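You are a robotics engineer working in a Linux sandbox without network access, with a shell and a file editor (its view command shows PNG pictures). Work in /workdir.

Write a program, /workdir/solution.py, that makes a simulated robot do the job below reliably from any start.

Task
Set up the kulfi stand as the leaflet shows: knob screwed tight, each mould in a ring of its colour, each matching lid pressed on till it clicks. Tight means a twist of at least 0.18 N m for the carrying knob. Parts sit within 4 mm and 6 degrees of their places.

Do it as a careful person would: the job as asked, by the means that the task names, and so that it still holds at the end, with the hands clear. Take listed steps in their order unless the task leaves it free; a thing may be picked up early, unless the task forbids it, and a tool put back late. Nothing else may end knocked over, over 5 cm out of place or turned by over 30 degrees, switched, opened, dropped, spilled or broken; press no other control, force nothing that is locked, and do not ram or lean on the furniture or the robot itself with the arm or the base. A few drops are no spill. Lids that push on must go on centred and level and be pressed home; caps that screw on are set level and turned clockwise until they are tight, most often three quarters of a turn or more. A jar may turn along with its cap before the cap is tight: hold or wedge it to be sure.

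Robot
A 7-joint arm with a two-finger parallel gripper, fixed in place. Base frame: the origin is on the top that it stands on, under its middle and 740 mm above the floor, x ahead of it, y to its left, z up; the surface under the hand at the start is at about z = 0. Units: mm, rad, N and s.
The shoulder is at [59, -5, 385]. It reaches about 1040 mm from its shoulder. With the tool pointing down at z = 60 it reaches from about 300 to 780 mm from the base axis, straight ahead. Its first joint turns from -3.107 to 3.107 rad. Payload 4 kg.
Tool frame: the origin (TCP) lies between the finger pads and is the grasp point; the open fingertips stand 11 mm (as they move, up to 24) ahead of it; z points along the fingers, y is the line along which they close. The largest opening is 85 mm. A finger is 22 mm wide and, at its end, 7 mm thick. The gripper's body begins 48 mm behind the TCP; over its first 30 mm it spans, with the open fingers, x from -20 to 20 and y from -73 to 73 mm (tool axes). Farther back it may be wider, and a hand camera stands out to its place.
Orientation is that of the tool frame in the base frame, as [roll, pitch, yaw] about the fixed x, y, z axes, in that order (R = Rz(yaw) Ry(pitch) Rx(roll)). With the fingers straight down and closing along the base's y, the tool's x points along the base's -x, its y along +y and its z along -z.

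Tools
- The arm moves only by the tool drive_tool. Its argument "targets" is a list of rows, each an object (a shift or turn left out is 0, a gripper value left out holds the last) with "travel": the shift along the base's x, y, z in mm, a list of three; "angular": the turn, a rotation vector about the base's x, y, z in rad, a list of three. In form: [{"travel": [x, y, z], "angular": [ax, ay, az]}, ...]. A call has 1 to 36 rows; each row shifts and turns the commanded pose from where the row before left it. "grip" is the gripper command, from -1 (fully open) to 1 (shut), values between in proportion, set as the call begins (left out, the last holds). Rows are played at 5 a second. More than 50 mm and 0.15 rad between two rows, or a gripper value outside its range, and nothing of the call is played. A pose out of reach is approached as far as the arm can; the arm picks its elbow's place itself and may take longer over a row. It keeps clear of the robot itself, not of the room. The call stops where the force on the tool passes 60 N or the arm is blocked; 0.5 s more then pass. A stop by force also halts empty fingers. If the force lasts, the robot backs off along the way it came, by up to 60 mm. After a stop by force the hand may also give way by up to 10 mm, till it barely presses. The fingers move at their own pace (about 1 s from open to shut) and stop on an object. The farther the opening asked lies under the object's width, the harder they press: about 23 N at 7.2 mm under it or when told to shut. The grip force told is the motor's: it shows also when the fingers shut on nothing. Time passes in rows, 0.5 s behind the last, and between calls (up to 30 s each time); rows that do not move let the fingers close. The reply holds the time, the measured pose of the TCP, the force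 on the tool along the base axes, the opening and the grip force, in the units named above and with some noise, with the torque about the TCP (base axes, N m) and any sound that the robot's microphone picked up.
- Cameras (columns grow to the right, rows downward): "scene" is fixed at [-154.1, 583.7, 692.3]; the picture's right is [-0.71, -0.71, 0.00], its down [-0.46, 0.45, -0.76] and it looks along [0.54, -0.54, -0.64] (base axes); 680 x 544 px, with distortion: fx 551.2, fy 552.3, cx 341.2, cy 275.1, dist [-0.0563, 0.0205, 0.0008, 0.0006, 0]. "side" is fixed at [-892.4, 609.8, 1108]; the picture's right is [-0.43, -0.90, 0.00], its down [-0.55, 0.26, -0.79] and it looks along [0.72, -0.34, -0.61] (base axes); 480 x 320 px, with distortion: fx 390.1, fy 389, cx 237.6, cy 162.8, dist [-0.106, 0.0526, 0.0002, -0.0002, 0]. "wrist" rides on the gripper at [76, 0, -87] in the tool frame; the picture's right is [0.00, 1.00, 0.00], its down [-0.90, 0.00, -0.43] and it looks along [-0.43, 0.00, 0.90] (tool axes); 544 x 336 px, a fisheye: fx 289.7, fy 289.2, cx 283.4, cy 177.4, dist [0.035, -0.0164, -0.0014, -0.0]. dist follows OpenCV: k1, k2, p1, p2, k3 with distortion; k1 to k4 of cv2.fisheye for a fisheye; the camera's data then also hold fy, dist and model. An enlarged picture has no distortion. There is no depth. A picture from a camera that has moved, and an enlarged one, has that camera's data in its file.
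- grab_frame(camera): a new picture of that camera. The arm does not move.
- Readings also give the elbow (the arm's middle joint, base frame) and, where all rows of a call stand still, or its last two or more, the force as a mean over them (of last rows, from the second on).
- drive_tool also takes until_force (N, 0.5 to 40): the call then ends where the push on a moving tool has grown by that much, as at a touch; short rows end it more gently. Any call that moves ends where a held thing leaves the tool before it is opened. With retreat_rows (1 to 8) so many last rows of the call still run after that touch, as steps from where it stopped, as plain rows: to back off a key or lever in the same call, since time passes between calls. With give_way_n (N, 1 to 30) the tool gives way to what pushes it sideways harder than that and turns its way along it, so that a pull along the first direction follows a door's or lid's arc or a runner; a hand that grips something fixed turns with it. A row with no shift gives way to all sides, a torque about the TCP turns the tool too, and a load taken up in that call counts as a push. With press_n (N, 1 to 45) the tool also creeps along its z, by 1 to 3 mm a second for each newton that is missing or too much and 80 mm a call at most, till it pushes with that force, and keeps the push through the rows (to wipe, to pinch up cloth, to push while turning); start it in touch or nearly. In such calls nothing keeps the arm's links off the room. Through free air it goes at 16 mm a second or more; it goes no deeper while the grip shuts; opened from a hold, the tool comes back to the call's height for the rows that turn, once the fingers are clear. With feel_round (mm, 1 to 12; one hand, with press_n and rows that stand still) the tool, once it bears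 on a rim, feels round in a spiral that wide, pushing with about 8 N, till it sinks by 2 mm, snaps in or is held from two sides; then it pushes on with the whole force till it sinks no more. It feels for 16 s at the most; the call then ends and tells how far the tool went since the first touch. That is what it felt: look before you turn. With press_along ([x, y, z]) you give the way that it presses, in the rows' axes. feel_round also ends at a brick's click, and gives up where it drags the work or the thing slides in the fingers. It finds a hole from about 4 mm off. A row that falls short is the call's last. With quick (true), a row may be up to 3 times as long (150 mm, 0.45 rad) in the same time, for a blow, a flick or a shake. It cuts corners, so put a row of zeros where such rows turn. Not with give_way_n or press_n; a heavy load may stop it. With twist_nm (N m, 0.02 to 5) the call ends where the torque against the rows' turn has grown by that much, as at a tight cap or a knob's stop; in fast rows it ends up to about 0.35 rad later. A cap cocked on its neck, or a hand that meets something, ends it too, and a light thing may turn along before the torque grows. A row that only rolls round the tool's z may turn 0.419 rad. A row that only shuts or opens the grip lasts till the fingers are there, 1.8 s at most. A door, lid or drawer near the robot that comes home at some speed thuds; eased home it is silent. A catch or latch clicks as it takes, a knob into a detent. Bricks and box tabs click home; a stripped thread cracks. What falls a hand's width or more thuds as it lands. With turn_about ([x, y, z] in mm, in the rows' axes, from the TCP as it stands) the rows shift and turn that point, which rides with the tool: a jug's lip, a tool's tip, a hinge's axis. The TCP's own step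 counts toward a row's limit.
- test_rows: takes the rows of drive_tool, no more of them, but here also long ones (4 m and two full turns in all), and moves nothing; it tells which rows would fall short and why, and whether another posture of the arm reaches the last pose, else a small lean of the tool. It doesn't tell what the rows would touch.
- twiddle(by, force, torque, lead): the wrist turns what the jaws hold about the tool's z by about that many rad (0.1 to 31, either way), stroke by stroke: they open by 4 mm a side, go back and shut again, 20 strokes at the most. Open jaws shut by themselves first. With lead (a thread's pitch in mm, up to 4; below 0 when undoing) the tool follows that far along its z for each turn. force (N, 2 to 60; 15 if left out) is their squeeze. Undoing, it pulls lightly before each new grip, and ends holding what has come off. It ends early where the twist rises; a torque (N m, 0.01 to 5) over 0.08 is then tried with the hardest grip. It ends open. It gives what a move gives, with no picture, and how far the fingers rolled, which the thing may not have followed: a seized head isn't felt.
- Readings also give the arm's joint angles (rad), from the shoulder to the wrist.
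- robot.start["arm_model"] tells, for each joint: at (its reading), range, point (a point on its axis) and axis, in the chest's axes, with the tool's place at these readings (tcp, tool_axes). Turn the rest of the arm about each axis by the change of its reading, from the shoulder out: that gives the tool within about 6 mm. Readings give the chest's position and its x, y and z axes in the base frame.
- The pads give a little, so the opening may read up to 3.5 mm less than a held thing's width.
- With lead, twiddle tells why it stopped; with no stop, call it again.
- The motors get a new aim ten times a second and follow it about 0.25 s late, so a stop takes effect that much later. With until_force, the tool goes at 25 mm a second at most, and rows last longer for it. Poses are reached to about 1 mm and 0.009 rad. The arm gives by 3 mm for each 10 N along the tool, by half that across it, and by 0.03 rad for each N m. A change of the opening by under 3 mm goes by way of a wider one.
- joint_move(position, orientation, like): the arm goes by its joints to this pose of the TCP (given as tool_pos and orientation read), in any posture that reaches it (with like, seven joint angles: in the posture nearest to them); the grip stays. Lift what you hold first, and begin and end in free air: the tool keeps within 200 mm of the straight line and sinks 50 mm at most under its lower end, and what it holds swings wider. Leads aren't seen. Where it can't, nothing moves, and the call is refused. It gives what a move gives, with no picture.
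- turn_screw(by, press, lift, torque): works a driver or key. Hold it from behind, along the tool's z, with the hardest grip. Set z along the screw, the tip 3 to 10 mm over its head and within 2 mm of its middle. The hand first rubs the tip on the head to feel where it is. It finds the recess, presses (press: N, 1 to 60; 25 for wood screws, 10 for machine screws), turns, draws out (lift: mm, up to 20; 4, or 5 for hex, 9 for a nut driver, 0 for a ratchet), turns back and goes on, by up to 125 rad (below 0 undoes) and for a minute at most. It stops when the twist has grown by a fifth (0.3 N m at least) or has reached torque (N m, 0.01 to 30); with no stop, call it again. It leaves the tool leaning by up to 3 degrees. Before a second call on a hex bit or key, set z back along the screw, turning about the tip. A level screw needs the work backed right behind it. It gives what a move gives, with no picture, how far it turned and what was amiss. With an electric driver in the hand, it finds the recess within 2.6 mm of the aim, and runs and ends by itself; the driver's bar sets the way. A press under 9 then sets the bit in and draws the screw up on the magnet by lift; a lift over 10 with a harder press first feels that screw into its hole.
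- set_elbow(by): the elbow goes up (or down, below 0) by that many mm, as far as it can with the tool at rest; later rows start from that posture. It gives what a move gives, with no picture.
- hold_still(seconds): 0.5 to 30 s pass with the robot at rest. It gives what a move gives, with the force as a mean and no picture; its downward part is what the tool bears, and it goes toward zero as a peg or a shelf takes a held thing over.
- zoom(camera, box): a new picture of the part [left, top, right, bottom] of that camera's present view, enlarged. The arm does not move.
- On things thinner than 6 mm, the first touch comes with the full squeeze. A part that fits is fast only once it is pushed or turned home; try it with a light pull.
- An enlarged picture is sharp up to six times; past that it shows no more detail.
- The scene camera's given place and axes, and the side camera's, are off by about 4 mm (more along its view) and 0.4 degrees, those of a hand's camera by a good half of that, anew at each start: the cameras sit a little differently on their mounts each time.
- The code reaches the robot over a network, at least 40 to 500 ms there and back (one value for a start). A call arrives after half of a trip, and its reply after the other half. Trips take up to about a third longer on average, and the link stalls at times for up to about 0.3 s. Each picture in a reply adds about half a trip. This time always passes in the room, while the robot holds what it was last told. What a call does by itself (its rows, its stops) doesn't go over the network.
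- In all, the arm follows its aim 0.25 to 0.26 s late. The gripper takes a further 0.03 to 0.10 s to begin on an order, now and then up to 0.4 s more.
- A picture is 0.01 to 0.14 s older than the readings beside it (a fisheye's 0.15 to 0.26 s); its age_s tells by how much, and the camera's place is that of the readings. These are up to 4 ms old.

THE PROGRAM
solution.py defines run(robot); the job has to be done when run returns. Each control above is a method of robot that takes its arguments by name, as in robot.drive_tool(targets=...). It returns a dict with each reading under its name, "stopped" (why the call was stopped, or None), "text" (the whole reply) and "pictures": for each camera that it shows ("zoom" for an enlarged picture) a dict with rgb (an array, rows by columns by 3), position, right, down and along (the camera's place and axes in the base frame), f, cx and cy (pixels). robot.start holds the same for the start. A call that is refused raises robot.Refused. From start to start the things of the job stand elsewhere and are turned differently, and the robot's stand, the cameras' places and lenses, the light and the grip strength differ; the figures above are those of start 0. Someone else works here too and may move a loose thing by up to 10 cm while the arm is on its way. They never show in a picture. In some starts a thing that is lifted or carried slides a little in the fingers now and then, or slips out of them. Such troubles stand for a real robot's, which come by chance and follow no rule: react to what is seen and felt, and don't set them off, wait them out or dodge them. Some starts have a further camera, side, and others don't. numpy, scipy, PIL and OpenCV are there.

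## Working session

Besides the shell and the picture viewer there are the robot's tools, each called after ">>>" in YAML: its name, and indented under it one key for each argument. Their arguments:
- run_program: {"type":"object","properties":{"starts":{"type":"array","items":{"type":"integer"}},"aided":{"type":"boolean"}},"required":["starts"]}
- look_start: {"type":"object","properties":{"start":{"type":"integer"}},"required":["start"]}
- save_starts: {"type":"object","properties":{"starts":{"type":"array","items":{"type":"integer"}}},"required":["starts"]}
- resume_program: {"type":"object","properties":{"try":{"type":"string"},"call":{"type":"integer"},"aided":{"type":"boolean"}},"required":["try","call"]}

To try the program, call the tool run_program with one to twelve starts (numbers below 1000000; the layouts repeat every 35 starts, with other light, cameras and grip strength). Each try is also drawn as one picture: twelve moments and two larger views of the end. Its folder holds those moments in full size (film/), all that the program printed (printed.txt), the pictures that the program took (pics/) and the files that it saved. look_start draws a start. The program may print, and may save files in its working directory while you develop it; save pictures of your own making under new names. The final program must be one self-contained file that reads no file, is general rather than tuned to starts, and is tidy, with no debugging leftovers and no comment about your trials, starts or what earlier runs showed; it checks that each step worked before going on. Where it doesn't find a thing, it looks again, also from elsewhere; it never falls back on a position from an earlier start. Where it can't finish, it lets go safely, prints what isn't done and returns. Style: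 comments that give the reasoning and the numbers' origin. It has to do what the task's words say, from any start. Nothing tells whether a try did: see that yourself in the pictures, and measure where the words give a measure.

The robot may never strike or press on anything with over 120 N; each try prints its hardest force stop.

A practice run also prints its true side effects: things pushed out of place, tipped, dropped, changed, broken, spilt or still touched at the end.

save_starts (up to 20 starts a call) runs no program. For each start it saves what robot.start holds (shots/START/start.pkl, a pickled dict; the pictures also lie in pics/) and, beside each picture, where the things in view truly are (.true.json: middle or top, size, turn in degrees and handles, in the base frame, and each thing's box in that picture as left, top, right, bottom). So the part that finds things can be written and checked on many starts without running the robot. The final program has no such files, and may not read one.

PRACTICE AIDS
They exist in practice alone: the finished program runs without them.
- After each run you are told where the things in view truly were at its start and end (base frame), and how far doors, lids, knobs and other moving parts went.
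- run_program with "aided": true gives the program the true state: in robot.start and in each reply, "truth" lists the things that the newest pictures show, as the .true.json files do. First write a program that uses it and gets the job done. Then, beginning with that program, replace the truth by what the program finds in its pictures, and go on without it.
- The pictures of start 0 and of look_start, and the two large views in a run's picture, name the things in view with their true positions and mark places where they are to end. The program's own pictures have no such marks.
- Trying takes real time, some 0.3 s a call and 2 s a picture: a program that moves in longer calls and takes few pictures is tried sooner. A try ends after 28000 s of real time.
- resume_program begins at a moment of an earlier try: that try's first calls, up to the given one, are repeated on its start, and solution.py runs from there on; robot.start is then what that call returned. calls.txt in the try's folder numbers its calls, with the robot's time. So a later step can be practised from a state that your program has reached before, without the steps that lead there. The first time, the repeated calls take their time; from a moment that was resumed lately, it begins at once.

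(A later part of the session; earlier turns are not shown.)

```bash
cd /workdir && cat src/p20_things.py src/p30_view.py
```

```text
# ---------------------------------------------------------------- the kit
# Sizes were measured in close pictures. A thing's own frame has its origin in the middle of its
# underside and z along its axis.

def circle(z, radius, middle=0.0):
    """Edge points about 3 mm apart, each with its tangent."""
    out = level(np.linspace(0, 2 * np.pi, int(np.clip(2 * radius, 24, 120)), endpoint=False))
    return np.stack([middle + radius * out + z * UP, np.cross(UP, out)], 1)


def line(start, end):
    """Edge points about 4 mm apart, each with its tangent."""
    points = np.linspace(start, end, int(norm(end - start) / 4) + 2)[1:-1]
    return np.stack([points, 0 * points + unit(end - start)], 1)


RINGS = 62 * level(SIXTH * np.arange(6))    # the rack's rings, and the stand's seats under them


def rings(z, *radii):
    return [circle(z, radius, middle) for middle in RINGS for radius in radii]


COLOURS = ("pink", "yellow", "green")


@dataclass(frozen=True, eq=False, repr=False)
class Kind:
    name: str
    count: int
    outline: tuple        # (z, radius) up the round body
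    face: list            # the level edges that show from above, all at one height
    edges: list           # further edges, which have others close beside them
    radius: float         # of the room that it takes
    colours: tuple = ("",)
    grip_z: float = 0     # the height at which the pads hold it,
    width: float = 0      # its width there,
    depth: float = 0      # and how far the fingertips reach beyond
    seat: float = 0       # the height of its underside when it is put on the stand,
    entry: float = 0      # and where it can first touch on the way there
    release: float = 8    # how much wider the fingers open to let it go

    @property
    def height(self):
        return self.outline[-1][0]

    @property
    def lying(self):
        """How far its axis leans when it lies on its foot's edge and its widest part."""
        z, radius = max(self.outline, key=lambda point: point[1])
        return np.pi / 2 - np.arctan2(radius - self.outline[0][1], z)


STAND = Kind("stand", 1, ((7, 6.5), (72, 6.5), (74, 4), (87, 3.5)),
             [circle(7, 84.5)], rings(11, 15.9) + [circle(87, 3.1)], 85)
SPACER = Kind("spacer", 1, ((0, 12), (36, 12)), [circle(36, 11.75), circle(36, 8.2)], [circle(0, 11.5)], 12,
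              ("white",), grip_z=28, width=24, depth=10, seat=7, entry=87)
RACK = Kind("rack", 1, ((6, 13), (30, 13)), rings(6, 24.8, 19.2), [circle(30, 12.7)], 87,
            grip_z=20, width=26, depth=9, seat=43, entry=87)
KNOB = Kind("knob", 1, ((0, 11), (14, 11), (22, 8), (34, 8), (41, 15), (53, 15), (57, 12)),
            [circle(53, 14.85)], [circle(57, 11.55), circle(41, 15), circle(0, 10.8)], 15,
            ("black",), grip_z=47, width=30, depth=10, seat=80, entry=87)
MOULD = Kind("mould", 6, ((0, 13), (80, 20)), [circle(80, 18.6), circle(80, 19.85)], [circle(0, 13)], 20,
             COLOURS, grip_z=77, width=40, depth=15, seat=7, entry=49)
LID = Kind("lid", 6, ((0, 23), (12, 23), (13, 22)), [circle(12.7, 22.25)], [circle(0, 22.9), circle(0, 20.4)], 23,
           COLOURS, grip_z=7, width=46, depth=4.3, seat=77, entry=87, release=5)    # lids are only 16 mm apart
PARTS = (SPACER, RACK, KNOB, MOULD, LID)    # in the leaflet's order


# The robot's own base plate (a box: middle, half sizes) and its foot, column and mast (posts:
# middle of the lower end, radius, height), as measured in the pictures.
PLATE = np.array([10, 32, 68]), np.array([110, 183, 13])
POSTS = ((0, 0, 0), 135, 55), ((60, 0, 80), 60, 370), ((-40, 160, 80), 40, 820)


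def signed_distance(beyond):
    """From a body, given how far a point is beyond each of its pairs of faces; below 0 inside."""
    return norm(np.maximum(beyond, 0)) + np.minimum(beyond.max(-1), 0)


def cylinder_distance(points, radius, height):
    return signed_distance(np.stack([norm(points[..., :2]) - radius,
                                     np.abs(points[..., 2] - height / 2) - height / 2], -1))


def robot_distance(points):
    return np.min([signed_distance(np.abs(points - PLATE[0]) - PLATE[1]),
                   *(cylinder_distance(points - foot, radius, height) for foot, radius, height in POSTS)], 0)


@dataclass(eq=False)
class Thing:
    kind: Kind
    at: np.ndarray
    axes: np.ndarray = field(default_factory=lambda: np.eye(3))    # its x, y and z, as rows
    colour: str = ""

    def __str__(self):
        return f"{self.colour} {self.kind.name}".strip()

    def world(self, points):
        return self.at + points @ self.axes

    def own(self, points):
        return (points - self.at) @ self.axes.T

    @property
    def middle(self):
        return self.world(UP * self.kind.height / 2)

    @property
    def turn(self):
        return bearing(self.axes[0])

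    @property
    def lowest(self):
        z, radius = np.transpose(self.kind.outline)
        return self.at[2] + np.min(z * self.axes[2, 2] - radius * norm(self.axes[2, :2]))

    @property
    def standing(self):
        """Whether it is upright on the table."""
        return self.axes[2, 2] > 0.99 and abs(self.at[2]) < 3.5

    def leaning(self, lean, toward, middle):
        """A copy with its middle there and its top leaning toward this bearing."""
        axes = rot(lean * level(toward + np.pi / 2)).T
        return replace(self, at=middle - axes[2] * self.kind.height / 2, axes=axes)

    def moved(self, shift, turn=(0, 0, 0), about=None):
        """A copy, turned (by default about its origin) and shifted."""
        about, matrix = self.at if about is None else about, rot(turn).T
        return replace(self, at=about + shift + (self.at - about) @ matrix, axes=self.axes @ matrix)

    def edges(self, eye, fine=True):
        """Edge points and tangents in its own frame: the circles, and the flanks as seen from `eye`."""
        eye, found = self.own(eye), self.kind.face + (self.kind.edges if fine or self.axes[2, 2] < 0.9 else [])
        for (z0, r0), (z1, r1) in zip(self.kind.outline, self.kind.outline[1:]):
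            # A line of sight grazes a cone where its normal is square to that line.
            cosine = (r0 + (r1 - r0) * (eye[2] - z0) / (z1 - z0)) / (norm(eye[:2]) + 1e-6)
            if z1 - z0 > 10 and abs(cosine) < 0.95:
                for side in (-1, 1):
                    out = level(bearing(eye) + side * np.arccos(cosine))
                    found = found + [line(r0 * out + z0 * UP, r1 * out + z1 * UP)]
        return np.concatenate(found).transpose(1, 0, 2)

    def hides(self, points, eye):
        """Which points lie behind its body, taken a little smaller so as not to hide its own edges."""
        z, radius = np.transpose(self.kind.outline)
        points, half = self.own(points), UP * self.kind.height / 2
        sight = unit(self.own(eye) - points)
        along = ((half - points) * sight).sum(1)[:, None] + np.linspace(-1, 1, 24) * np.hypot(half[2], radius.max())
        probes = points[:, None] + sight[:, None] * along[..., None]
        room = np.interp(probes[..., 2], np.clip(z, z[0] + 1, z[-1] - 1), radius - 0.7, 0, 0)
        return ((norm(probes[..., :2]) < room) & (along > 0)).any(1)

    def distance(self, points):
        """From its surface; a stand or a rack counts as a disc round its body."""
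        points, kind = self.own(points), self.kind
        body = cylinder_distance(points, np.interp(points[..., 2], *np.transpose(kind.outline)), kind.height)
        return np.minimum(body, cylinder_distance(points, kind.radius, 8)) if kind in (STAND, RACK) else body

    def corners(self):
        return self.world(np.concatenate([circle(*point)[::3, 0] for point in self.kind.outline]))


# ---------------------------------------------------------------- pictures

EDGE = 0.008    # the least slope, in log colour per pixel, that stands out from the wood's grain


class View:
    """A picture with its camera model. `mount` corrects the camera's given place: a shift and a
    turn, both in the camera's own axes. `hand` is (TCP, tool axes, opening) for the hand's camera."""

    def __init__(self, picture, mount=np.zeros(6), hand=None):
        self.given = (np.array(picture["position"], float),
                      np.array([picture[k] for k in ("right", "down", "along")], float))
        self.f = np.array([picture["f"], picture.get("fy", picture["f"])])
        self.c = np.array([picture["cx"], picture["cy"]])
        self.model, self.dist, self.hand = picture.get("model"), picture.get("dist"), hand
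        self.remount(mount)
        # Logarithms make an edge as strong in shade as in light; the offset tames dark grain.
        # Brightness counts half, since shadows and grain change little else.
        log = cv2.GaussianBlur(np.log(picture["rgb"].astype(np.float32) + 14), (0, 0), 0.6)
        self.image = log - log.mean(-1, keepdims=True) / 2
        self.size = np.array(log.shape[1::-1])
        self.table = np.ones(log.shape[:2], np.uint8)    # where the table is in sight
        if hand:
            for side in (1, -1):
                sections = hand[0] + finger(hand[2]) * [1.1, side, 1] @ hand[1]
                for pair in zip(sections[:-1], sections[1:]):
                    self.blank(np.concatenate(pair))
        self.table = cv2.erode(self.table, np.ones((7, 7), np.uint8), borderValue=0)
        self.clear = self.table.copy()                   # where the fingers hide nothing
        self.blank(PLATE[0] + PLATE[1] * block(*[(-1, 1)] * 3))
        for foot, radius, height in POSTS:
            self.blank(np.concatenate([circle(z, radius, foot)[::8, 0] for z in (0, height)]))

    def blank(self, corners):
        """Marks the convex body with these corners as hiding the table."""
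        points = np.linspace(corners[:, None], corners[None], 12).reshape(-1, 3)
        points = points[(points - self.eye) @ self.axes[2] > 10]
        if len(points):
            cv2.fillConvexPoly(self.table, cv2.convexHull(self.project(points).astype(np.int32)), 0)

    def remount(self, mount):
        position, axes = self.given
        self.eye = position + mount[:3] @ axes
        self.axes = rot(mount[3:]).T @ axes

    def project(self, points):
        x, y, z = np.moveaxis((points - self.eye) @ self.axes.T, -1, 0)
        if self.model == "fisheye":
            r = np.hypot(x, y) + 1e-9
            angle = np.minimum(np.arctan2(r, z), 1.5)
            gain = angle * np.polyval([*self.dist[::-1], 1], angle ** 2) / r
        else:
            gain = 1 / np.maximum(z, 1e-3)    # an enlarged picture has no distortion
        return np.clip(np.stack([x * gain, y * gain], -1) * self.f + self.c, -1e4, 1e4)

    def sample(self, pixels, image=None):
        grid = pixels.astype(np.float32)
        out = cv2.remap(self.image if image is None else image, grid if grid.ndim == 3 else grid[None],
                        None, cv2.INTER_LINEAR)
        return out if grid.ndim == 3 else out[0]

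    def sees(self, points, things=()):
        """Which points are in the picture, and behind neither the fingers nor these things.
        What hides the table is taken to hide only low points."""
        pixels = self.project(points)
        seen = np.where(points[:, 2] < 50, self.sample(pixels, self.table), self.sample(pixels, self.clear)) > 0
        for thing in things:
            aside = norm(np.cross(unit(points - self.eye), thing.middle - self.eye))
            near = seen & (aside < 50)
            if near.any():
                seen[near] = ~thing.hides(points[near], self.eye)
        return seen

    def match(self, points, tangents, reach):
        """Looks for an edge up to `reach` mm across each model point. Returns the pixels found,
        the normals, the edges' slopes and the pixels per mm."""
        pixels = self.project(points)
        along = unit(self.project(points + 0.2 * tangents) - pixels)
        normal = np.stack([-along[:, 1], along[:, 0]], -1)
        scale = self.f[0] / norm(points - self.eye)
        span = np.maximum(reach * scale, 1.5)
        n = int(np.clip(np.ceil(span.max() * 1.5), 4, 40))
        steps = np.linspace(-1, 1, 2 * n + 1)
        line = pixels[:, None] + normal[:, None] * (span[:, None] * steps)[..., None]
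        # Colour difference across the edge, averaged over three places along it.
        slope = sum(self.sample(line + (0.75 * normal + s * along)[:, None])
                    - self.sample(line + (s * along - 0.75 * normal)[:, None]) for s in (-1.2, 0, 1.2))
        slope = np.sqrt((slope ** 2).mean(-1)) / 4.5
        peak = np.zeros_like(slope)
        peak[:, 1:-1] = (slope[:, 1:-1] >= slope[:, :-2]) & (slope[:, 1:-1] > slope[:, 2:])
        # The square root and the bell let a near, weaker edge win over a far, stronger one.
        best = np.clip((peak * np.sqrt(slope) * np.exp(-steps ** 2)).argmax(1), 1, 2 * n - 1)
        row = np.arange(len(points))
        a, b, c = (slope[row, best + k] for k in (-1, 0, 1))
        between = np.clip((a - c) / np.minimum(2 * (a - 2 * b + c), -1e-9), -0.5, 0.5)
        found = pixels + normal * (span * (best + between - n) / n)[:, None]
        return found, normal, b * peak[row, best], scale


def fit(views, build, prior, reaches, others=(), remount=False):
    """Pulls the edges of the things `build(values)` onto the pictures' edges, from values of 0.

    `prior` is how large each value is expected to be, `reaches` how far (mm) to look for edges,
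    from coarse to fine; `others` may hide edges. With `remount` the last six values are the camera's mount.
    Returns the values and the share of the edge points in sight that lie on an edge."""
    prior = np.array(prior, float)
    values, share = np.zeros(len(prior)), 0.0

    def misfits(values, matches):
        things, out = build(values), []
        for view, points, keep, found, normal, scale in matches:
            if remount:
                view.remount(values[-6:])
            points = np.concatenate([thing.world(own) for thing, own in zip(things, points)])[keep]
            out.append(((view.project(points) - found) * normal).sum(1) / scale)
        return np.concatenate(out)

    rounds = [reach for reach in reaches for _ in range(4)]
    while rounds:
        reach = rounds.pop(0)
        things, matches, slopes = build(values), [], []
        for view in views:
            if remount:
                view.remount(values[-6:])
            own, tangents = zip(*(thing.edges(view.eye, fine=reach < 2.5) for thing in things))
            points = np.concatenate([thing.world(p) for thing, p in zip(things, own)])
            tangents = np.concatenate([t @ thing.axes for thing, t in zip(things, tangents)])
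            keep = view.sees(points, [*things, *others])
            if keep.sum() >= 12:
                found, normal, slope, scale = view.match(points[keep], tangents[keep], reach)
                matches.append((view, own, keep, found, normal, scale))
                slopes.append(slope)
        if not matches:
            return values, 0.0
        slope = np.concatenate(slopes)
        # An edge is placed to about half a pixel, and the models hold to about a quarter mm.
        noise = np.hypot(0.5 / np.concatenate([match[-1] for match in matches]), 0.25)
        misfit = misfits(values, matches)
        jacobian = np.stack([(misfits(values + 1e-3 * step, matches) - misfit) / 1e-3
                             for step in np.diag(prior)], 1)
        move = np.zeros(len(values))
        for _ in range(4):
            left = (misfit + jacobian @ move) / np.hypot(noise, 0.3 * reach)
            weight = np.clip(slope / EDGE - 0.5, 0, 1) / (1 + left ** 2) ** 2
            weighted = jacobian.T * (weight / noise ** 2 / 4)    # neighbours share their errors
            move = -np.linalg.solve(weighted @ jacobian + np.eye(len(values)),
                                    weighted @ misfit + values / prior)
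        values = values + move * prior
        if np.abs(jacobian @ move).mean() < 0.04 * reach:    # settled: on to the next reach
            rounds = [r for r in rounds if r < reach]
        share = np.mean((slope > EDGE) & (np.abs(misfit + jacobian @ move) < 1.5 * noise))
    return values, share


def fit_standing(views, thing, reaches, others=()):
    """Fits where a thing stands and how it is turned."""
    def build(v):
        return [thing.moved([v[0], v[1], 0], v[2] * UP)]
    values, share = fit(views, build, [2 * reaches[0], 2 * reaches[0], 0.1], reaches, others)
    return build(values)[0], share


def fit_free(views, thing, reaches, others=()):
    """Fits a thing that may lie anyhow."""
    def build(v):
        return [thing.moved(v[:3], v[3:], thing.middle)]
    values, share = fit(views, build, [reaches[0]] * 3 + [0.25] * 3, reaches, others)
    return build(values)[0], share
```

```bash
cd /workdir && cat src/p40_find.py
```

```text
# ---------------------------------------------------------------- finding things

class Plan:
    """The pictures, thrown onto level planes over a rectangle of the table. What lies in a plane
    keeps its true shape there and falls on the same spot from every picture."""

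    def __init__(self, views, low, high, step):
        self.views, self.low, self.step = views, np.array(low, float), step
        x, y = np.meshgrid(*(np.arange(a, b, step) for a, b in zip(low, high)))
        self.points = np.stack([x, y, 0 * x], -1)
        self.known_edges = {}

    def layers(self, z):
        """For each picture, its colours in the plane and how much they count."""
        points = raised(self.points, z)
        for view in self.views:
            pixels = view.project(points)
            seen = cv2.erode(view.sample(pixels, view.table), np.ones((3, 3), np.uint8))
            yield view.sample(pixels), seen * ((view.eye[2] - z) / norm(points - view.eye)) ** 3

    def edges(self, z, faint=0.02):
        """Edge directions as complex numbers (doubled angle, length up to 1), and where they are known.
        A slope of 0.02 per mm is above the grain and below the weakest edge of a part."""
        total, weights = 0, 1e-3
        for image, weight in self.layers(z):
            dx, dy = (cv2.Sobel(image, -1, *order) / (8 * self.step) for order in ((1, 0), (0, 1)))
            total += weight * ((dx + 1j * dy) ** 2).sum(-1) / ((dx ** 2 + dy ** 2).sum(-1) + faint ** 2)
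            weights += weight
        return total / weights, weights > 0.02

    def peaks(self, score, least, apart):
        size = int(2 * apart / self.step) + 1
        found = np.argwhere((score > least) & (score == cv2.dilate(score, np.ones((size, size), np.uint8))))
        return sorted(map(tuple, found), key=lambda cell: -score[cell])

    def correlate(self, image, points, weights=1.0):
        """For each cell, the weighted mean of the image at these offsets from it."""
        half = int(np.abs(points[:, :2]).max() / self.step) + 2
        kernel = np.zeros((2 * half + 1,) * 2)
        np.add.at(kernel, tuple((np.round(points[:, 1::-1] / self.step).astype(int) + half).T), weights)
        return cv2.filter2D(image.astype(float), -1, kernel / len(points))

    def match(self, points, tangents):
        """For each cell, how well these level edges are matched when shifted there."""
        z = round(points[:, 2].mean())
        if z not in self.known_edges:
            self.known_edges[z] = self.edges(z)
        (edges, known), normals = self.known_edges[z], -np.exp(2j * bearing(tangents))
        return (sum(self.correlate(part(edges), points, part(normals)) for part in (np.real, np.imag))
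                / np.maximum(self.correlate(known, points), 0.7))

    def candidates(self, kind, z=0):
        """Where the face of this kind is matched when it stands at height z, best first."""
        points, tangents = np.concatenate(kind.face).transpose(1, 0, 2)
        turns = [rot(turn * UP).T for turn in (np.arange(0, SIXTH, 0.08) if kind is RACK else [0])]
        scores = [self.match(raised(points @ axes, z), tangents @ axes) for axes in turns]
        score, best = np.max(scores, 0), np.argmax(scores, 0)
        return [(score[cell], Thing(kind, raised(self.points[cell], z), turns[best[cell]]))
                for cell in self.peaks(score, 0.25, min(kind.radius, 30))]

    def stain(self, colour):
        """A function that gives, for the plane at a height, the share of the pictures with this colour
        there, less what is usual round about. One picture alone counts for half."""
        stains = []
        for view, (image, weight) in zip(self.views, self.layers(0)):
            wood = np.median(image[weight >= 0.2 * weight.max()], 0)
            stains.append((colour_name(*tone(view.image - wood)) == colour) * view.table.astype(np.float32))

        @cache
        def layer(z):
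            pixels = [view.project(raised(self.points, z)) for view in self.views]
            share = (sum(view.sample(p, stain) for view, p, stain in zip(self.views, pixels, stains))
                     / np.maximum(sum(view.sample(p, view.table) for view, p in zip(self.views, pixels)), 2))
            return share - 0.7 * cv2.GaussianBlur(share, (0, 0), 30 / self.step)
        return layer

    def cells(self, points):
        return tuple(np.clip(np.round((points[..., k] - self.low[k]) / self.step).astype(int),
                             0, self.points.shape[1 - k] - 1) for k in (1, 0))

    def paper(self, z):
        """From 0 to 1: how much bluer than the wood and the walls. Unseen spots get 0.3."""
        total, weights = 0.003, 0.01
        for image, weight in self.layers(z):
            blue = image[..., 2] - image[..., 0]
            if (weight > 0.05).any():
                total += weight * np.clip((blue - np.quantile(blue[weight > 0.05], 0.3)) / 0.3, 0, 1)
                weights += weight
        return total / weights


def tone(colours):
    """Brightness, red over green and blue over green, of colours as a View holds them."""
    red, green, blue = np.moveaxis(colours, -1, 0)
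    return (red + green + blue) * 2 / 3, red - green, blue - green


def tint(views, thing, points, others):
    """The tone at these points of a thing, against the wood round it, which takes out the light
    and the camera's cast."""
    wood = thing.at * [1, 1, 0] + np.concatenate([circle(0, thing.kind.radius + d)[:, 0] for d in (20, 35)])
    found = []
    for view in views:
        own, round_it = view.sees(points, others), view.sees(wood, [thing, *others])
        if own.mean() > 0.3 and round_it.sum() > 10:
            found.append(np.median(view.sample(view.project(points[own])), 0)
                         - np.median(view.sample(view.project(wood[round_it])), 0))
    return tone(np.median(found, 0) if found else np.zeros(3))


def colour_name(bright, red, blue):
    """By the hue. Against wood, pink lies at about 40 degrees, yellow at -80, green at -140, and
    black and white, which are only less brown, at 120."""
    hue = np.degrees(np.arctan2(blue, red))
    grey = (80 < hue) & (hue < 165)
    return np.select([np.hypot(red, blue) < np.where(grey, 0.08, 0.2), grey & (bright < -0.25), grey,
                      np.abs(hue - 45) <= 35, np.abs(hue + 78) <= 32, np.abs(hue) > 110],
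                     ["", "black", "white", *COLOURS], "")


def recognise(views, thing, others):
    """Fits the thing to the nearest pictures. Returns it, and how well its edges and colour bear it out."""
    kind, top = thing.kind, thing.world(thing.kind.face[0][:, 0])
    views = sorted((view for view in views if view.sees(top, others).mean() > 0.5),
                   key=lambda view: norm(view.eye - thing.at))[:6 if kind is LID else 3]    # a lid may glare
    thing, share = fit_standing(views[:3], thing, (4, 2.5, 1.5, 1.2), others)
    if share < 0.3:
        return thing, 0
    if kind is RACK:
        right = set(colour_name(*ring_tints(views, thing, others).T)) >= set(COLOURS)
    else:
        # The top's colour is read inside its rim; there a mould is dark, and a lid is not.
        patch = circle(kind.height, 10 if kind is SPACER else 0.55 * kind.radius)[:, 0]
        bright, *hue = tint(views, thing, thing.world(patch), others)
        thing.colour = str(colour_name(bright, *hue))
        right = thing.colour in kind.colours and (kind is not MOULD or bright < -0.4)
        log('     recognise', thing, thing.at, '%.2f' % share, np.r_[bright, hue], len(views))  # dev
    return thing, right * share * len(views)


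def ring_tints(views, rack, others):
    return np.array([tint(views, rack, rack.world(circle(6, 22, middle)[:, 0]), others) for middle in RINGS])


def ring_colours(views, rack, others):
    """Opposite rings are alike. Of the three pairs, pink has the most red and blue, green the least red."""
    _, red, blue = ring_tints(views, rack, others).reshape(2, 3, 3).mean(0).T
    pink, green = np.argmax(red + blue), np.argmin(red)
    if pink == green or np.ptp(red) < 0.2:
        raise Trouble("the rings' colours are not to be made out")
    return ["pink" if k % 3 == pink else "green" if k % 3 == green else "yellow" for k in range(6)]


def find_parts(plan, kinds, present):
    """The parts that stand upright in a plan, apart from the things `present`, each with how sure it is."""
    candidates = [(score + (kind is RACK), thing) for kind in kinds for score, thing in plan.candidates(kind)[:30]]
    found = {}
    for score, thing in sorted(candidates, key=lambda candidate: -candidate[0]):
        others, room = [*present, *found], 0.6 * min(thing.kind.radius, 25)
        if score > 0.42 and all(other.distance(thing.at + 4 * UP) > room for other in others):
            thing, support = recognise(plan.views, thing, others)
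            if support:
                found[thing] = support
    return found


def lies(part, middle):
    """The ways in which a part can come to rest: upright, on its side and, unless both ends
    are alike, on its head."""
    ways = [(0, 0)] + [(part.kind.lying, k * np.pi / 6) for k in range(12)] + [(np.pi, 0)] * (part.kind is not SPACER)
    return [replace(part, at=middle - UP * RACK.height / 2)] if part.kind is RACK else \
        [part.leaning(lean, toward, middle) for lean, toward in ways]


def can_lie(thing, others):
    """Whether it rests on the table or over the stand (the first of the others), in reach, and
    inside nothing that it does not fit on."""
    middle = thing.middle
    over_stand = norm((middle - others[0].at)[:2]) < 110

    def fits_on(other):
        return (over_stand and thing.axes[2, 2] > 0.97 and norm((middle - other.at)[:2]) < 6
                and (other.kind is MOULD if thing.kind is LID else thing.kind is not MOULD))

    return (-4 < thing.lowest < (135 if over_stand else 8)
            and all(other.kind is RACK or other.distance(middle) > 3 or fits_on(other) for other in others)
            and 170 < norm((middle - SHOULDER)[:2]) < 1000 and abs(bearing(middle - SHOULDER)) < 2.1)


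def best_guess(views, guesses, others):
    """Fits each guess. The best has the most edge points found, less half of those missed.
    Returns it and the share found."""
    def ranked(things, reaches):
        fits = [fit_free(views, thing, reaches, others) for thing in things]
        fits = [((1.5 * share - 0.5) * sum(view.sees(thing.world(thing.edges(view.eye)[0]), [thing, *others]).sum()
                                           for view in views), thing, share)
                for thing, share in fits if can_lie(thing, others)]
        return sorted(fits, key=lambda fitted: -fitted[0])

    fits = ranked([thing for _, thing, _ in ranked(guesses, (9, 5, 3))[:5]], (3, 1.5, 1))
    log('     guesses', *('%s %s %.2f %d |' % (t.middle.round(), t.axes[2].round(1), s, r) for r, t, s in fits))  # dev
    return fits[0][1:] if fits and fits[0][0] > 0 else (None, 0)


def find_strayed(plan, part, places, others):
    """Finds a part that may lie anyhow: on the table, on the stand, or in one of its `places`.
    Guesses come from its outline and colour as seen from above. Returns it and the share of its edges found."""
    kind, guesses = part.kind, []
    if kind is RACK:
        guesses = [guess for z in (0, RACK.entry) for _, guess in plan.candidates(kind, z)[:8]]
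        return best_guess(plan.views, guesses + places, others)
    for view in plan.views:
        for other in others:
            if other.colour == part.colour:
                view.blank(other.corners())
    stain, away = plan.stain(part.colour), norm((plan.points - others[0].at)[..., :2])
    body = np.concatenate([circle(z, 0.7 * np.interp(z, *np.transpose(kind.outline)))[::3, 0]
                           for z in np.linspace(2, kind.height - 2, 8)])
    for floor in (0, 7, 49, 88):    # the table, the stand, the rack, the moulds
        for way in lies(part, np.zeros(3)):
            way = way.moved((floor - way.lowest) * UP)
            z = floor + kind.height if abs(way.axes[2, 2]) > 0.9 else way.middle[2]    # its top, or its flanks
            points, tangents = way.edges(1e4 * UP)
            points, tangents = way.world(points), tangents @ way.axes
            keep = (np.abs(points[:, 2] - z) < 5) & (np.abs(tangents[:, 2]) < 0.5)
            score = plan.match(points[keep], tangents[keep]) + plan.correlate(stain(round(z)), way.world(body))
            found = ((score[cell], way.moved(plan.points[cell]))
                     for cell in plan.peaks(score * (floor == 0 or away < 105), 0.4, 15)[:20])
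            guesses += islice((guess for guess in found if can_lie(guess[1], others)), 3)
    guesses = sorted(guesses, key=lambda guess: -guess[0])[:24]
    log('     stained', *('%s %.2f |' % (g.middle.round(), s) for s, g in guesses[:24:2]))  # dev
    return best_guess(plan.views, [guess for _, guess in guesses] + places, others)


class Leaflet(Thing):
    """An A3 card that leans back by 30 degrees, with a prop reaching 200 mm behind its foot.
    Its x points back from the middle of the foot."""
    HALF, HEIGHT, LEAN, PROP = 210, 258, np.tan(np.radians(30)), 205
    CARD = np.array([(0, -HALF, 0), (0, HALF, 0), (HEIGHT * LEAN, HALF, HEIGHT), (HEIGHT * LEAN, -HALF, HEIGHT)])
    KIND = Kind("leaflet", 1, ((0, 0), (1, 0)), [line(a, b) for a, b in zip(CARD, np.roll(CARD, 1, 0))], [], 0)

    def corners(self):
        return self.world(np.concatenate([self.CARD, self.CARD[:2] + [self.PROP, 0, 0]]))

    def distance(self, points):
        back, across, z = np.moveaxis(self.own(points), -1, 0)
        front = (z * self.LEAN - back) / np.hypot(1, self.LEAN)
        return np.max([front, back - self.PROP, np.abs(across) - self.HALF, z - self.HEIGHT], 0)

    def print_seen(self, views):
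        """How much detail on its face is alike from different sides, as only a flat print's is."""
        across, z = np.meshgrid(np.arange(-200, 200, 5), np.arange(10, 150, 5))
        details = []
        for view in views:
            pixels = view.project(self.world(np.stack([z * self.LEAN, across, z], -1)))
            sharp, blurred = (cv2.GaussianBlur(view.sample(pixels), (0, 0), sigma) for sigma in (1.5, 4))
            details.append((sharp - blurred) * cv2.erode(view.sample(pixels, view.table), np.ones((9, 9)))[..., None])
        return np.mean(np.sum(details, 0) ** 2 - np.sum(np.square(details), 0))


def find_leaflet(plan):
    """Every spot on the border of a papery patch is tried as the middle of its foot. The table's
    own edge can look like that too, so the print decides between the best spots."""
    heights = (0, 60, 120, 180)
    paper = [plan.paper(z) for z in heights]
    slope = np.stack(np.gradient(cv2.GaussianBlur(paper[0], (0, 0), 10 / plan.step))[::-1], -1)
    border = norm(slope) / plan.step > 0.008
    feet = plan.points[border]
    backs = bearing(slope[border])[:, None, None] + np.radians(np.arange(-9, 9.1, 1.5))[:, None]
    inner, ends = np.linspace(-1, 1, 9) * (Leaflet.HALF - 8), np.array([-1, 1]) * (Leaflet.HALF + 8)

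    def mean(layer, across, back):
        points = feet[:, None, None] + level(backs + np.pi / 2) * across[:, None] + level(backs) * back
        return layer[plan.cells(points)].mean(-1)

    score = mean(paper[0], inner, 5) - mean(paper[0], inner, -7)
    for z, layer in zip(heights, paper):
        score += (mean(layer, inner, z * Leaflet.LEAN + 5) - mean(layer, ends, z * Leaflet.LEAN + 5)) / 2
    found = []
    for _ in range(5):
        best = np.unravel_index(score.argmax(), score.shape)
        leaflet = Leaflet(Leaflet.KIND, feet[best[0]], rot(backs[best][0] * UP).T)
        found.append(fit_standing(plan.views, leaflet, (12, 6, 4))[0])
        log('   leaflet?', leaflet.at, '%.1f %.2f ->' % (np.degrees(leaflet.turn), score[best]), found[-1].at, '%.1f print %.4f' % (np.degrees(found[-1].turn), found[-1].print_seen(plan.views)))  # dev
        score[norm(feet - leaflet.at) < 120] = 0
    return max(found, key=lambda leaflet: leaflet.print_seen(plan.views))


def find_walls(plan, leaflet, things):
    """Walls have the table's colour, but a dark band shows where they meet it. They run about
    square to the leaflet, beyond it and all the things. Returns rows of (normal, distance)."""
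    total, weights, disc = 0, 1e-3, np.ones((int(40 / plan.step) | 1,) * 2, np.uint8)
    wooden = cv2.dilate(plan.paper(0), disc) < 0.5
    for image, weight in plan.layers(0):
        weight = weight * cv2.erode((weight > 0).astype(np.uint8), disc) * wooden
        # The band is a fifth darker than what is beside it; the grain is much fainter.
        total += weight * np.clip(cv2.morphologyEx(image.mean(-1), cv2.MORPH_BLACKHAT, disc) / 0.08, 0, 1)
        weights += weight
    points, dark = plan.points[weights > 0.02], (total / weights)[weights > 0.02]
    inside = np.array([*leaflet.corners(), *(thing.at for thing in things)])
    sizes = np.array([0] * 6 + [thing.kind.radius for thing in things])

    def band(angle):
        """How dark the darkest line with this normal is, and where it begins."""
        normal, along = level(angle), level(angle + np.pi / 2)
        beside = np.abs(points @ along - inside.mean(0) @ along) < 550
        bins = np.maximum(points[beside] @ normal / plan.step, 0).astype(int)
        share = np.bincount(bins, dark[beside], 999) / (np.bincount(bins, None, 999) + 60 / plan.step)
        least = max((inside @ normal + sizes).max() + 5, 400)    # the robot itself needs 400
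        share[:int(least / plan.step)] = 0
        # Where no band shows, the hand still stays near the things.
        return share.max(), np.argmax(share > 0.75 * share.max()) * plan.step if share.max() > 0.35 else least + 120

    sides = leaflet.turn + np.pi / 2 * np.arange(-1, 2)
    askew = max(np.radians(np.arange(-12, 12.1, 0.5)), key=lambda a: sum(band(side + a)[0] ** 4 for side in sides))
    return [(level(side + askew), band(side + askew)[1]) for side in sides]
```

```bash
cd /workdir && cat src/p50_bench.py
```

```text
# ---------------------------------------------------------------- the bench, and ways through it

# The hand behind its fingers, in the tool frame, as measured in the scene camera's pictures:
# palm, body and wrist, the plug at the back, the camera, and the housing above the camera.
BODY = np.concatenate([block((-20, 20), (-38, 38), (-85, -48)),
                       *(circle(z, 40 if z > -200 else 48)[::6, 0] for z in range(-85, -341, -30)),
                       block((-56, -35), (-18, 18), (-115, -75)), block((62, 99), (-18, 18), (-114, -77)),
                       block((35, 79), (-46, 46), (-170, -120))])
COMPASS = level(np.radians(np.arange(0, 360, 15)))
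HEADINGS = np.radians(np.arange(-150, 151, 7.5))    # tried from the bearing of the arm
TILTS = sorted(0.12 * np.arange(-6, 10), key=abs)    # beyond these, camera or plug meet the table


def hand_points(opening, held=None):
    """Points on the surface of the hand and of what it holds, in the tool frame."""
    corners = finger(opening)
    loops = np.concatenate([corners, (corners + np.roll(corners, 1, 1)) / 2], 1)
    points = np.linspace(loops[:-1], loops[1:], 3, endpoint=False).reshape(-1, 3)
    load = [held.world(held.edges(CAMERA)[0][::3])] if held else []
    return np.concatenate([points, points * [1, -1, 1], BODY, *load])


def in_hand(thing, tcp, axes):
    """A thing in the frame of the tool that shuts on it, which squares and centres it between the fingers."""
    thing = replace(thing, at=(thing.at - tcp) @ axes.T, axes=thing.axes @ axes.T)
    gripped = thing.world(UP * thing.kind.grip_z)
    return thing.moved(-gripped * [0, 1, 0], np.cross(thing.axes[2], thing.axes[2] * [1, 0, 1]), gripped)


def upright_tilt(axis):
    """The hand's tilt at which a thing with this axis, in the tool frame, is upright."""
    return np.arctan2(axis[..., 0], -axis[..., 2])


def tilt_cost(tilt):
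    """A strong tilt may flip the wrist over, and lets a part swing in the fingers."""
    return 10 * abs(tilt) + 25 * tilt ** 2


def with_tilt(headings, tilt):
    return np.stack([0 * headings] * 3 + [headings, 0 * headings + tilt], -1)


def grips(thing, tilt):
    """Poses that hold a thing with this tilt and close square to its axis. If it leans, the hand
    leans the same way, so that less tilt is needed to bring it upright."""
    kind, ahead = thing.kind, bearing(thing.at - SHOULDER)
    poses = with_tilt(ahead + np.r_[HEADINGS, wrap(bearing(thing.axes[2]) - ahead + np.array([0, np.pi]))], tilt)
    axis = tool_axes(poses) @ thing.axes[2]
    square, needed = np.abs(axis[:, 1]) < 0.1, np.abs(upright_tilt(axis))
    poses = poses[square & (needed < needed[square].min() + 0.3)]
    tip = thing.world(UP * kind.grip_z) + kind.depth * tool_axes(poses)[:, 2]
    # The fingertips' lower corners stay 2.5 mm over the table, or over the rack's spokes.
    tip[:, 2] = np.maximum(tip[:, 2], (thing.at[2] + 9 if kind is RACK else 2.5) + 11 * abs(np.sin(tilt)))
    poses[:, :3] = tip - fingertip(kind.width) * tool_axes(poses)[:, 2]
    return poses


def placings(held, goal, headings=None, lean=0):
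    """Poses that bring the held thing to the goal's place, upright or else leaning toward the hand's
    camera; the rack fits at every sixth of a turn."""
    tilt, ahead = upright_tilt(held.axes[2]) - lean, bearing(goal.at - SHOULDER)
    headings = ahead + HEADINGS if headings is None else np.array(headings)
    if held.kind is RACK:
        turned = bearing(held.axes[0] @ tool_axes(np.array([0, 0, 0, 0, tilt])))
        headings = np.unique((headings + wrap(goal.turn - turned - headings, SIXTH)).round(5))
    poses = with_tilt(headings, tilt)
    poses[:, :3] = goal.at - held.at @ tool_axes(poses)
    return poses


def carried(held, tcp, axes):
    """A held thing in the base frame."""
    return replace(held, at=tcp + held.at @ axes, axes=held.axes @ axes)


class Bench:
    """What is known of the table: the room, the stand with the parts fitted to it, the loose parts."""

    def __init__(self, leaflet, stand):
        self.leaflet, self.walls = leaflet, []
        self.built, self.loose = [stand], []
        self.failed = []    # poses from which a step went wrong
        self.random = np.random.default_rng(0)

    @property
    def stand(self):
        return self.built[0]

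    def things(self, without=None):
        return [thing for thing in self.built + self.loose if thing is not without]

    def room_distance(self, points):
        """From the leaflet and the walls, less the 5 mm by which their places may be off."""
        return np.min([self.leaflet.distance(points), *(far - points @ normal for normal, far in self.walls)], 0) - 5

    def clearance(self, poses, points, without=None):
        """For each pose, the least gap round these tool points and the forearm."""
        world = poses[:, None, :3] + points @ tool_axes(poses)
        gaps = np.minimum(self.room_distance(world), robot_distance(world) - 5)
        gaps = np.minimum(gaps, np.where(world[..., 2] < 1.5, 0, np.inf))
        for thing in self.things(without):
            near = (np.abs(world - thing.middle) < max(thing.kind.radius, thing.kind.height / 2) + 30).all(-1)
            gaps[near] = np.minimum(gaps[near], thing.distance(world[near]))
        forearm = np.linspace(*posture(poses)[:2], 6, axis=1)
        return np.minimum(gaps.min(1), self.room_distance(forearm).min(1) - 50)

    def best(self, poses, opening, heading, without=None):
        """The best of these poses to come down to from above, with its merit (-inf if none will do):
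        room round the hand counts most, then room in the joints, then little tilt and little turning."""
        slack = np.minimum(posture(poses)[2], posture(raised(poses, 100))[2])
        poses, slack = poses[slack > 0], slack[slack > 0]
        if not len(poses):
            return -np.inf, None
        gap = np.min([self.clearance(raised(poses, z), hand_points(opening), without) for z in (0, 25, 70)], 0)
        merit = np.where(gap > 1, 8 * np.log(np.clip(gap, 1, 16)), -np.inf) + 15 * np.minimum(slack, 0.35) \
            - tilt_cost(poses[:, 4]) - 0.7 * np.abs(poses[:, 3] - heading)
        for pose in self.failed:
            merit -= 12 * np.exp(-norm((poses - pose) / [60, 60, 60, 0.5, 0.2]) ** 2)
        return merit.max(), poses[merit.argmax()]

    def is_clear(self, path, points, tight, room):
        """Whether the legs are in reach and keep this much room; near the two ends, `tight` will do."""
        poses = np.concatenate([np.linspace(a, b, int(norm((b - a) * [1, 1, 1, 110, 250]) / 18) + 2)
                                for a, b in zip(path, path[1:])])
        slack = posture(poses)[2]
        if slack.min() < min(0, slack[0] - 0.02):
            return False
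        aside = norm((poses[:, None] - poses[[0, -1]]) * [1, 1, 0, 110, 250])
        return (self.clearance(poses, points) >= np.minimum((tight + aside / 6).min(1), room)).all()

    def route(self, start, goal, points):
        """The shortest clear way: straight, or up, across and down, perhaps round by a point drawn at random."""
        over = np.array([self.clearance(raised(np.array([start, goal]), z), points) for z in range(0, 121, 8)])
        tight = np.maximum(over.min(0) - 1.5, np.minimum(over[0] - 1.5, 1))    # never tighter than at the ends
        paths = [[start, goal]]
        for k in range(360):
            height = max(start[2], goal[2]) + min(k // 3 * 12, self.random.uniform(0, 220))
            ends = [raised(pose, height - pose[2]) for pose in (start, goal)]
            via = ends[0] + (ends[1] - ends[0]) * np.repeat(self.random.uniform([0.2, 0], [0.8, 1]), [3, 2])
            via[:2] += self.random.normal(0, 80, 2)
            paths.append([start, ends[0], *([via] if k % 3 else []), ends[1], goal])
        paths.sort(key=lambda path: norm(np.diff(path, axis=0) * [1, 1, 1, 200, 200]).sum() + 30 * len(path))
        for room, path in product((14, 5), paths):    # rows cut their corners by some mm
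            if self.is_clear(path, points, tight, room):
                return [pose for before, pose in zip(path, path[1:]) if norm(pose - before) > 1e-6]
        raise Trouble("there is no clear way")

    def way_out(self, start, points):
        """From under the robot's base plate: a short level step after which there is room to rise."""
        def room(aside):
            poses = np.r_[np.linspace(start, aside, 7)[1:], np.linspace(aside, raised(aside, 100), 11)]
            return min(self.clearance(poses, points).min(), 10) - norm(aside - start) / 50
        return max((start + np.r_[far * way, 0, 0] for far in range(20, 181, 20) for way in COMPASS), key=room)

    def push(self, part, heading):
        """The two poses between which the shut fingertips push a part 45 mm to where it has most room."""
        body, options = part.world(part.edges(1e4 * UP)[0]), [(-np.inf, None)]
        for way in COMPASS:
            swept = body + np.linspace(0, 45, 6)[:, None, None] * way
            room = np.min([self.room_distance(swept), robot_distance(swept),
                           *(thing.distance(swept) for thing in self.things(part))], (0, 2))
            # They come down behind it and meet it after about 10 mm; they stay low, so as not to tip it.
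            behind = part.middle - np.arange(120)[:, None] * way
            tip = behind[np.argmax(part.distance(behind) > 19)]
            tip[2] = part.lowest + min(0.6 * (part.middle[2] - part.lowest), 9)
            poses = np.concatenate([with_tilt(bearing(tip - SHOULDER) + HEADINGS[::2], tilt) for tilt in (0, -0.5, 0.5)])
            x, _, z = tool_axes(poses).transpose(1, 0, 2)
            poses[:, :3] = tip - fingertip(0) * z + 11 * np.sign(poses[:, 4:]) * x
            step = np.r_[55 * way, 0, 0]
            free = [self.clearance(poses + share * step, hand_points(0), part) > 1 for share in (0.3, 0.65, 1)]
            merit, pose = self.best(poses[np.all(free, 0) & (posture(poses + step)[2] > 0)], 0, heading)
            if pose is not None and room.min() > min(room[0], 4) - 3:
                options.append((merit + min(room[-1], 30), [pose, pose + step]))
        return max(options, key=lambda option: option[0])[1]
```

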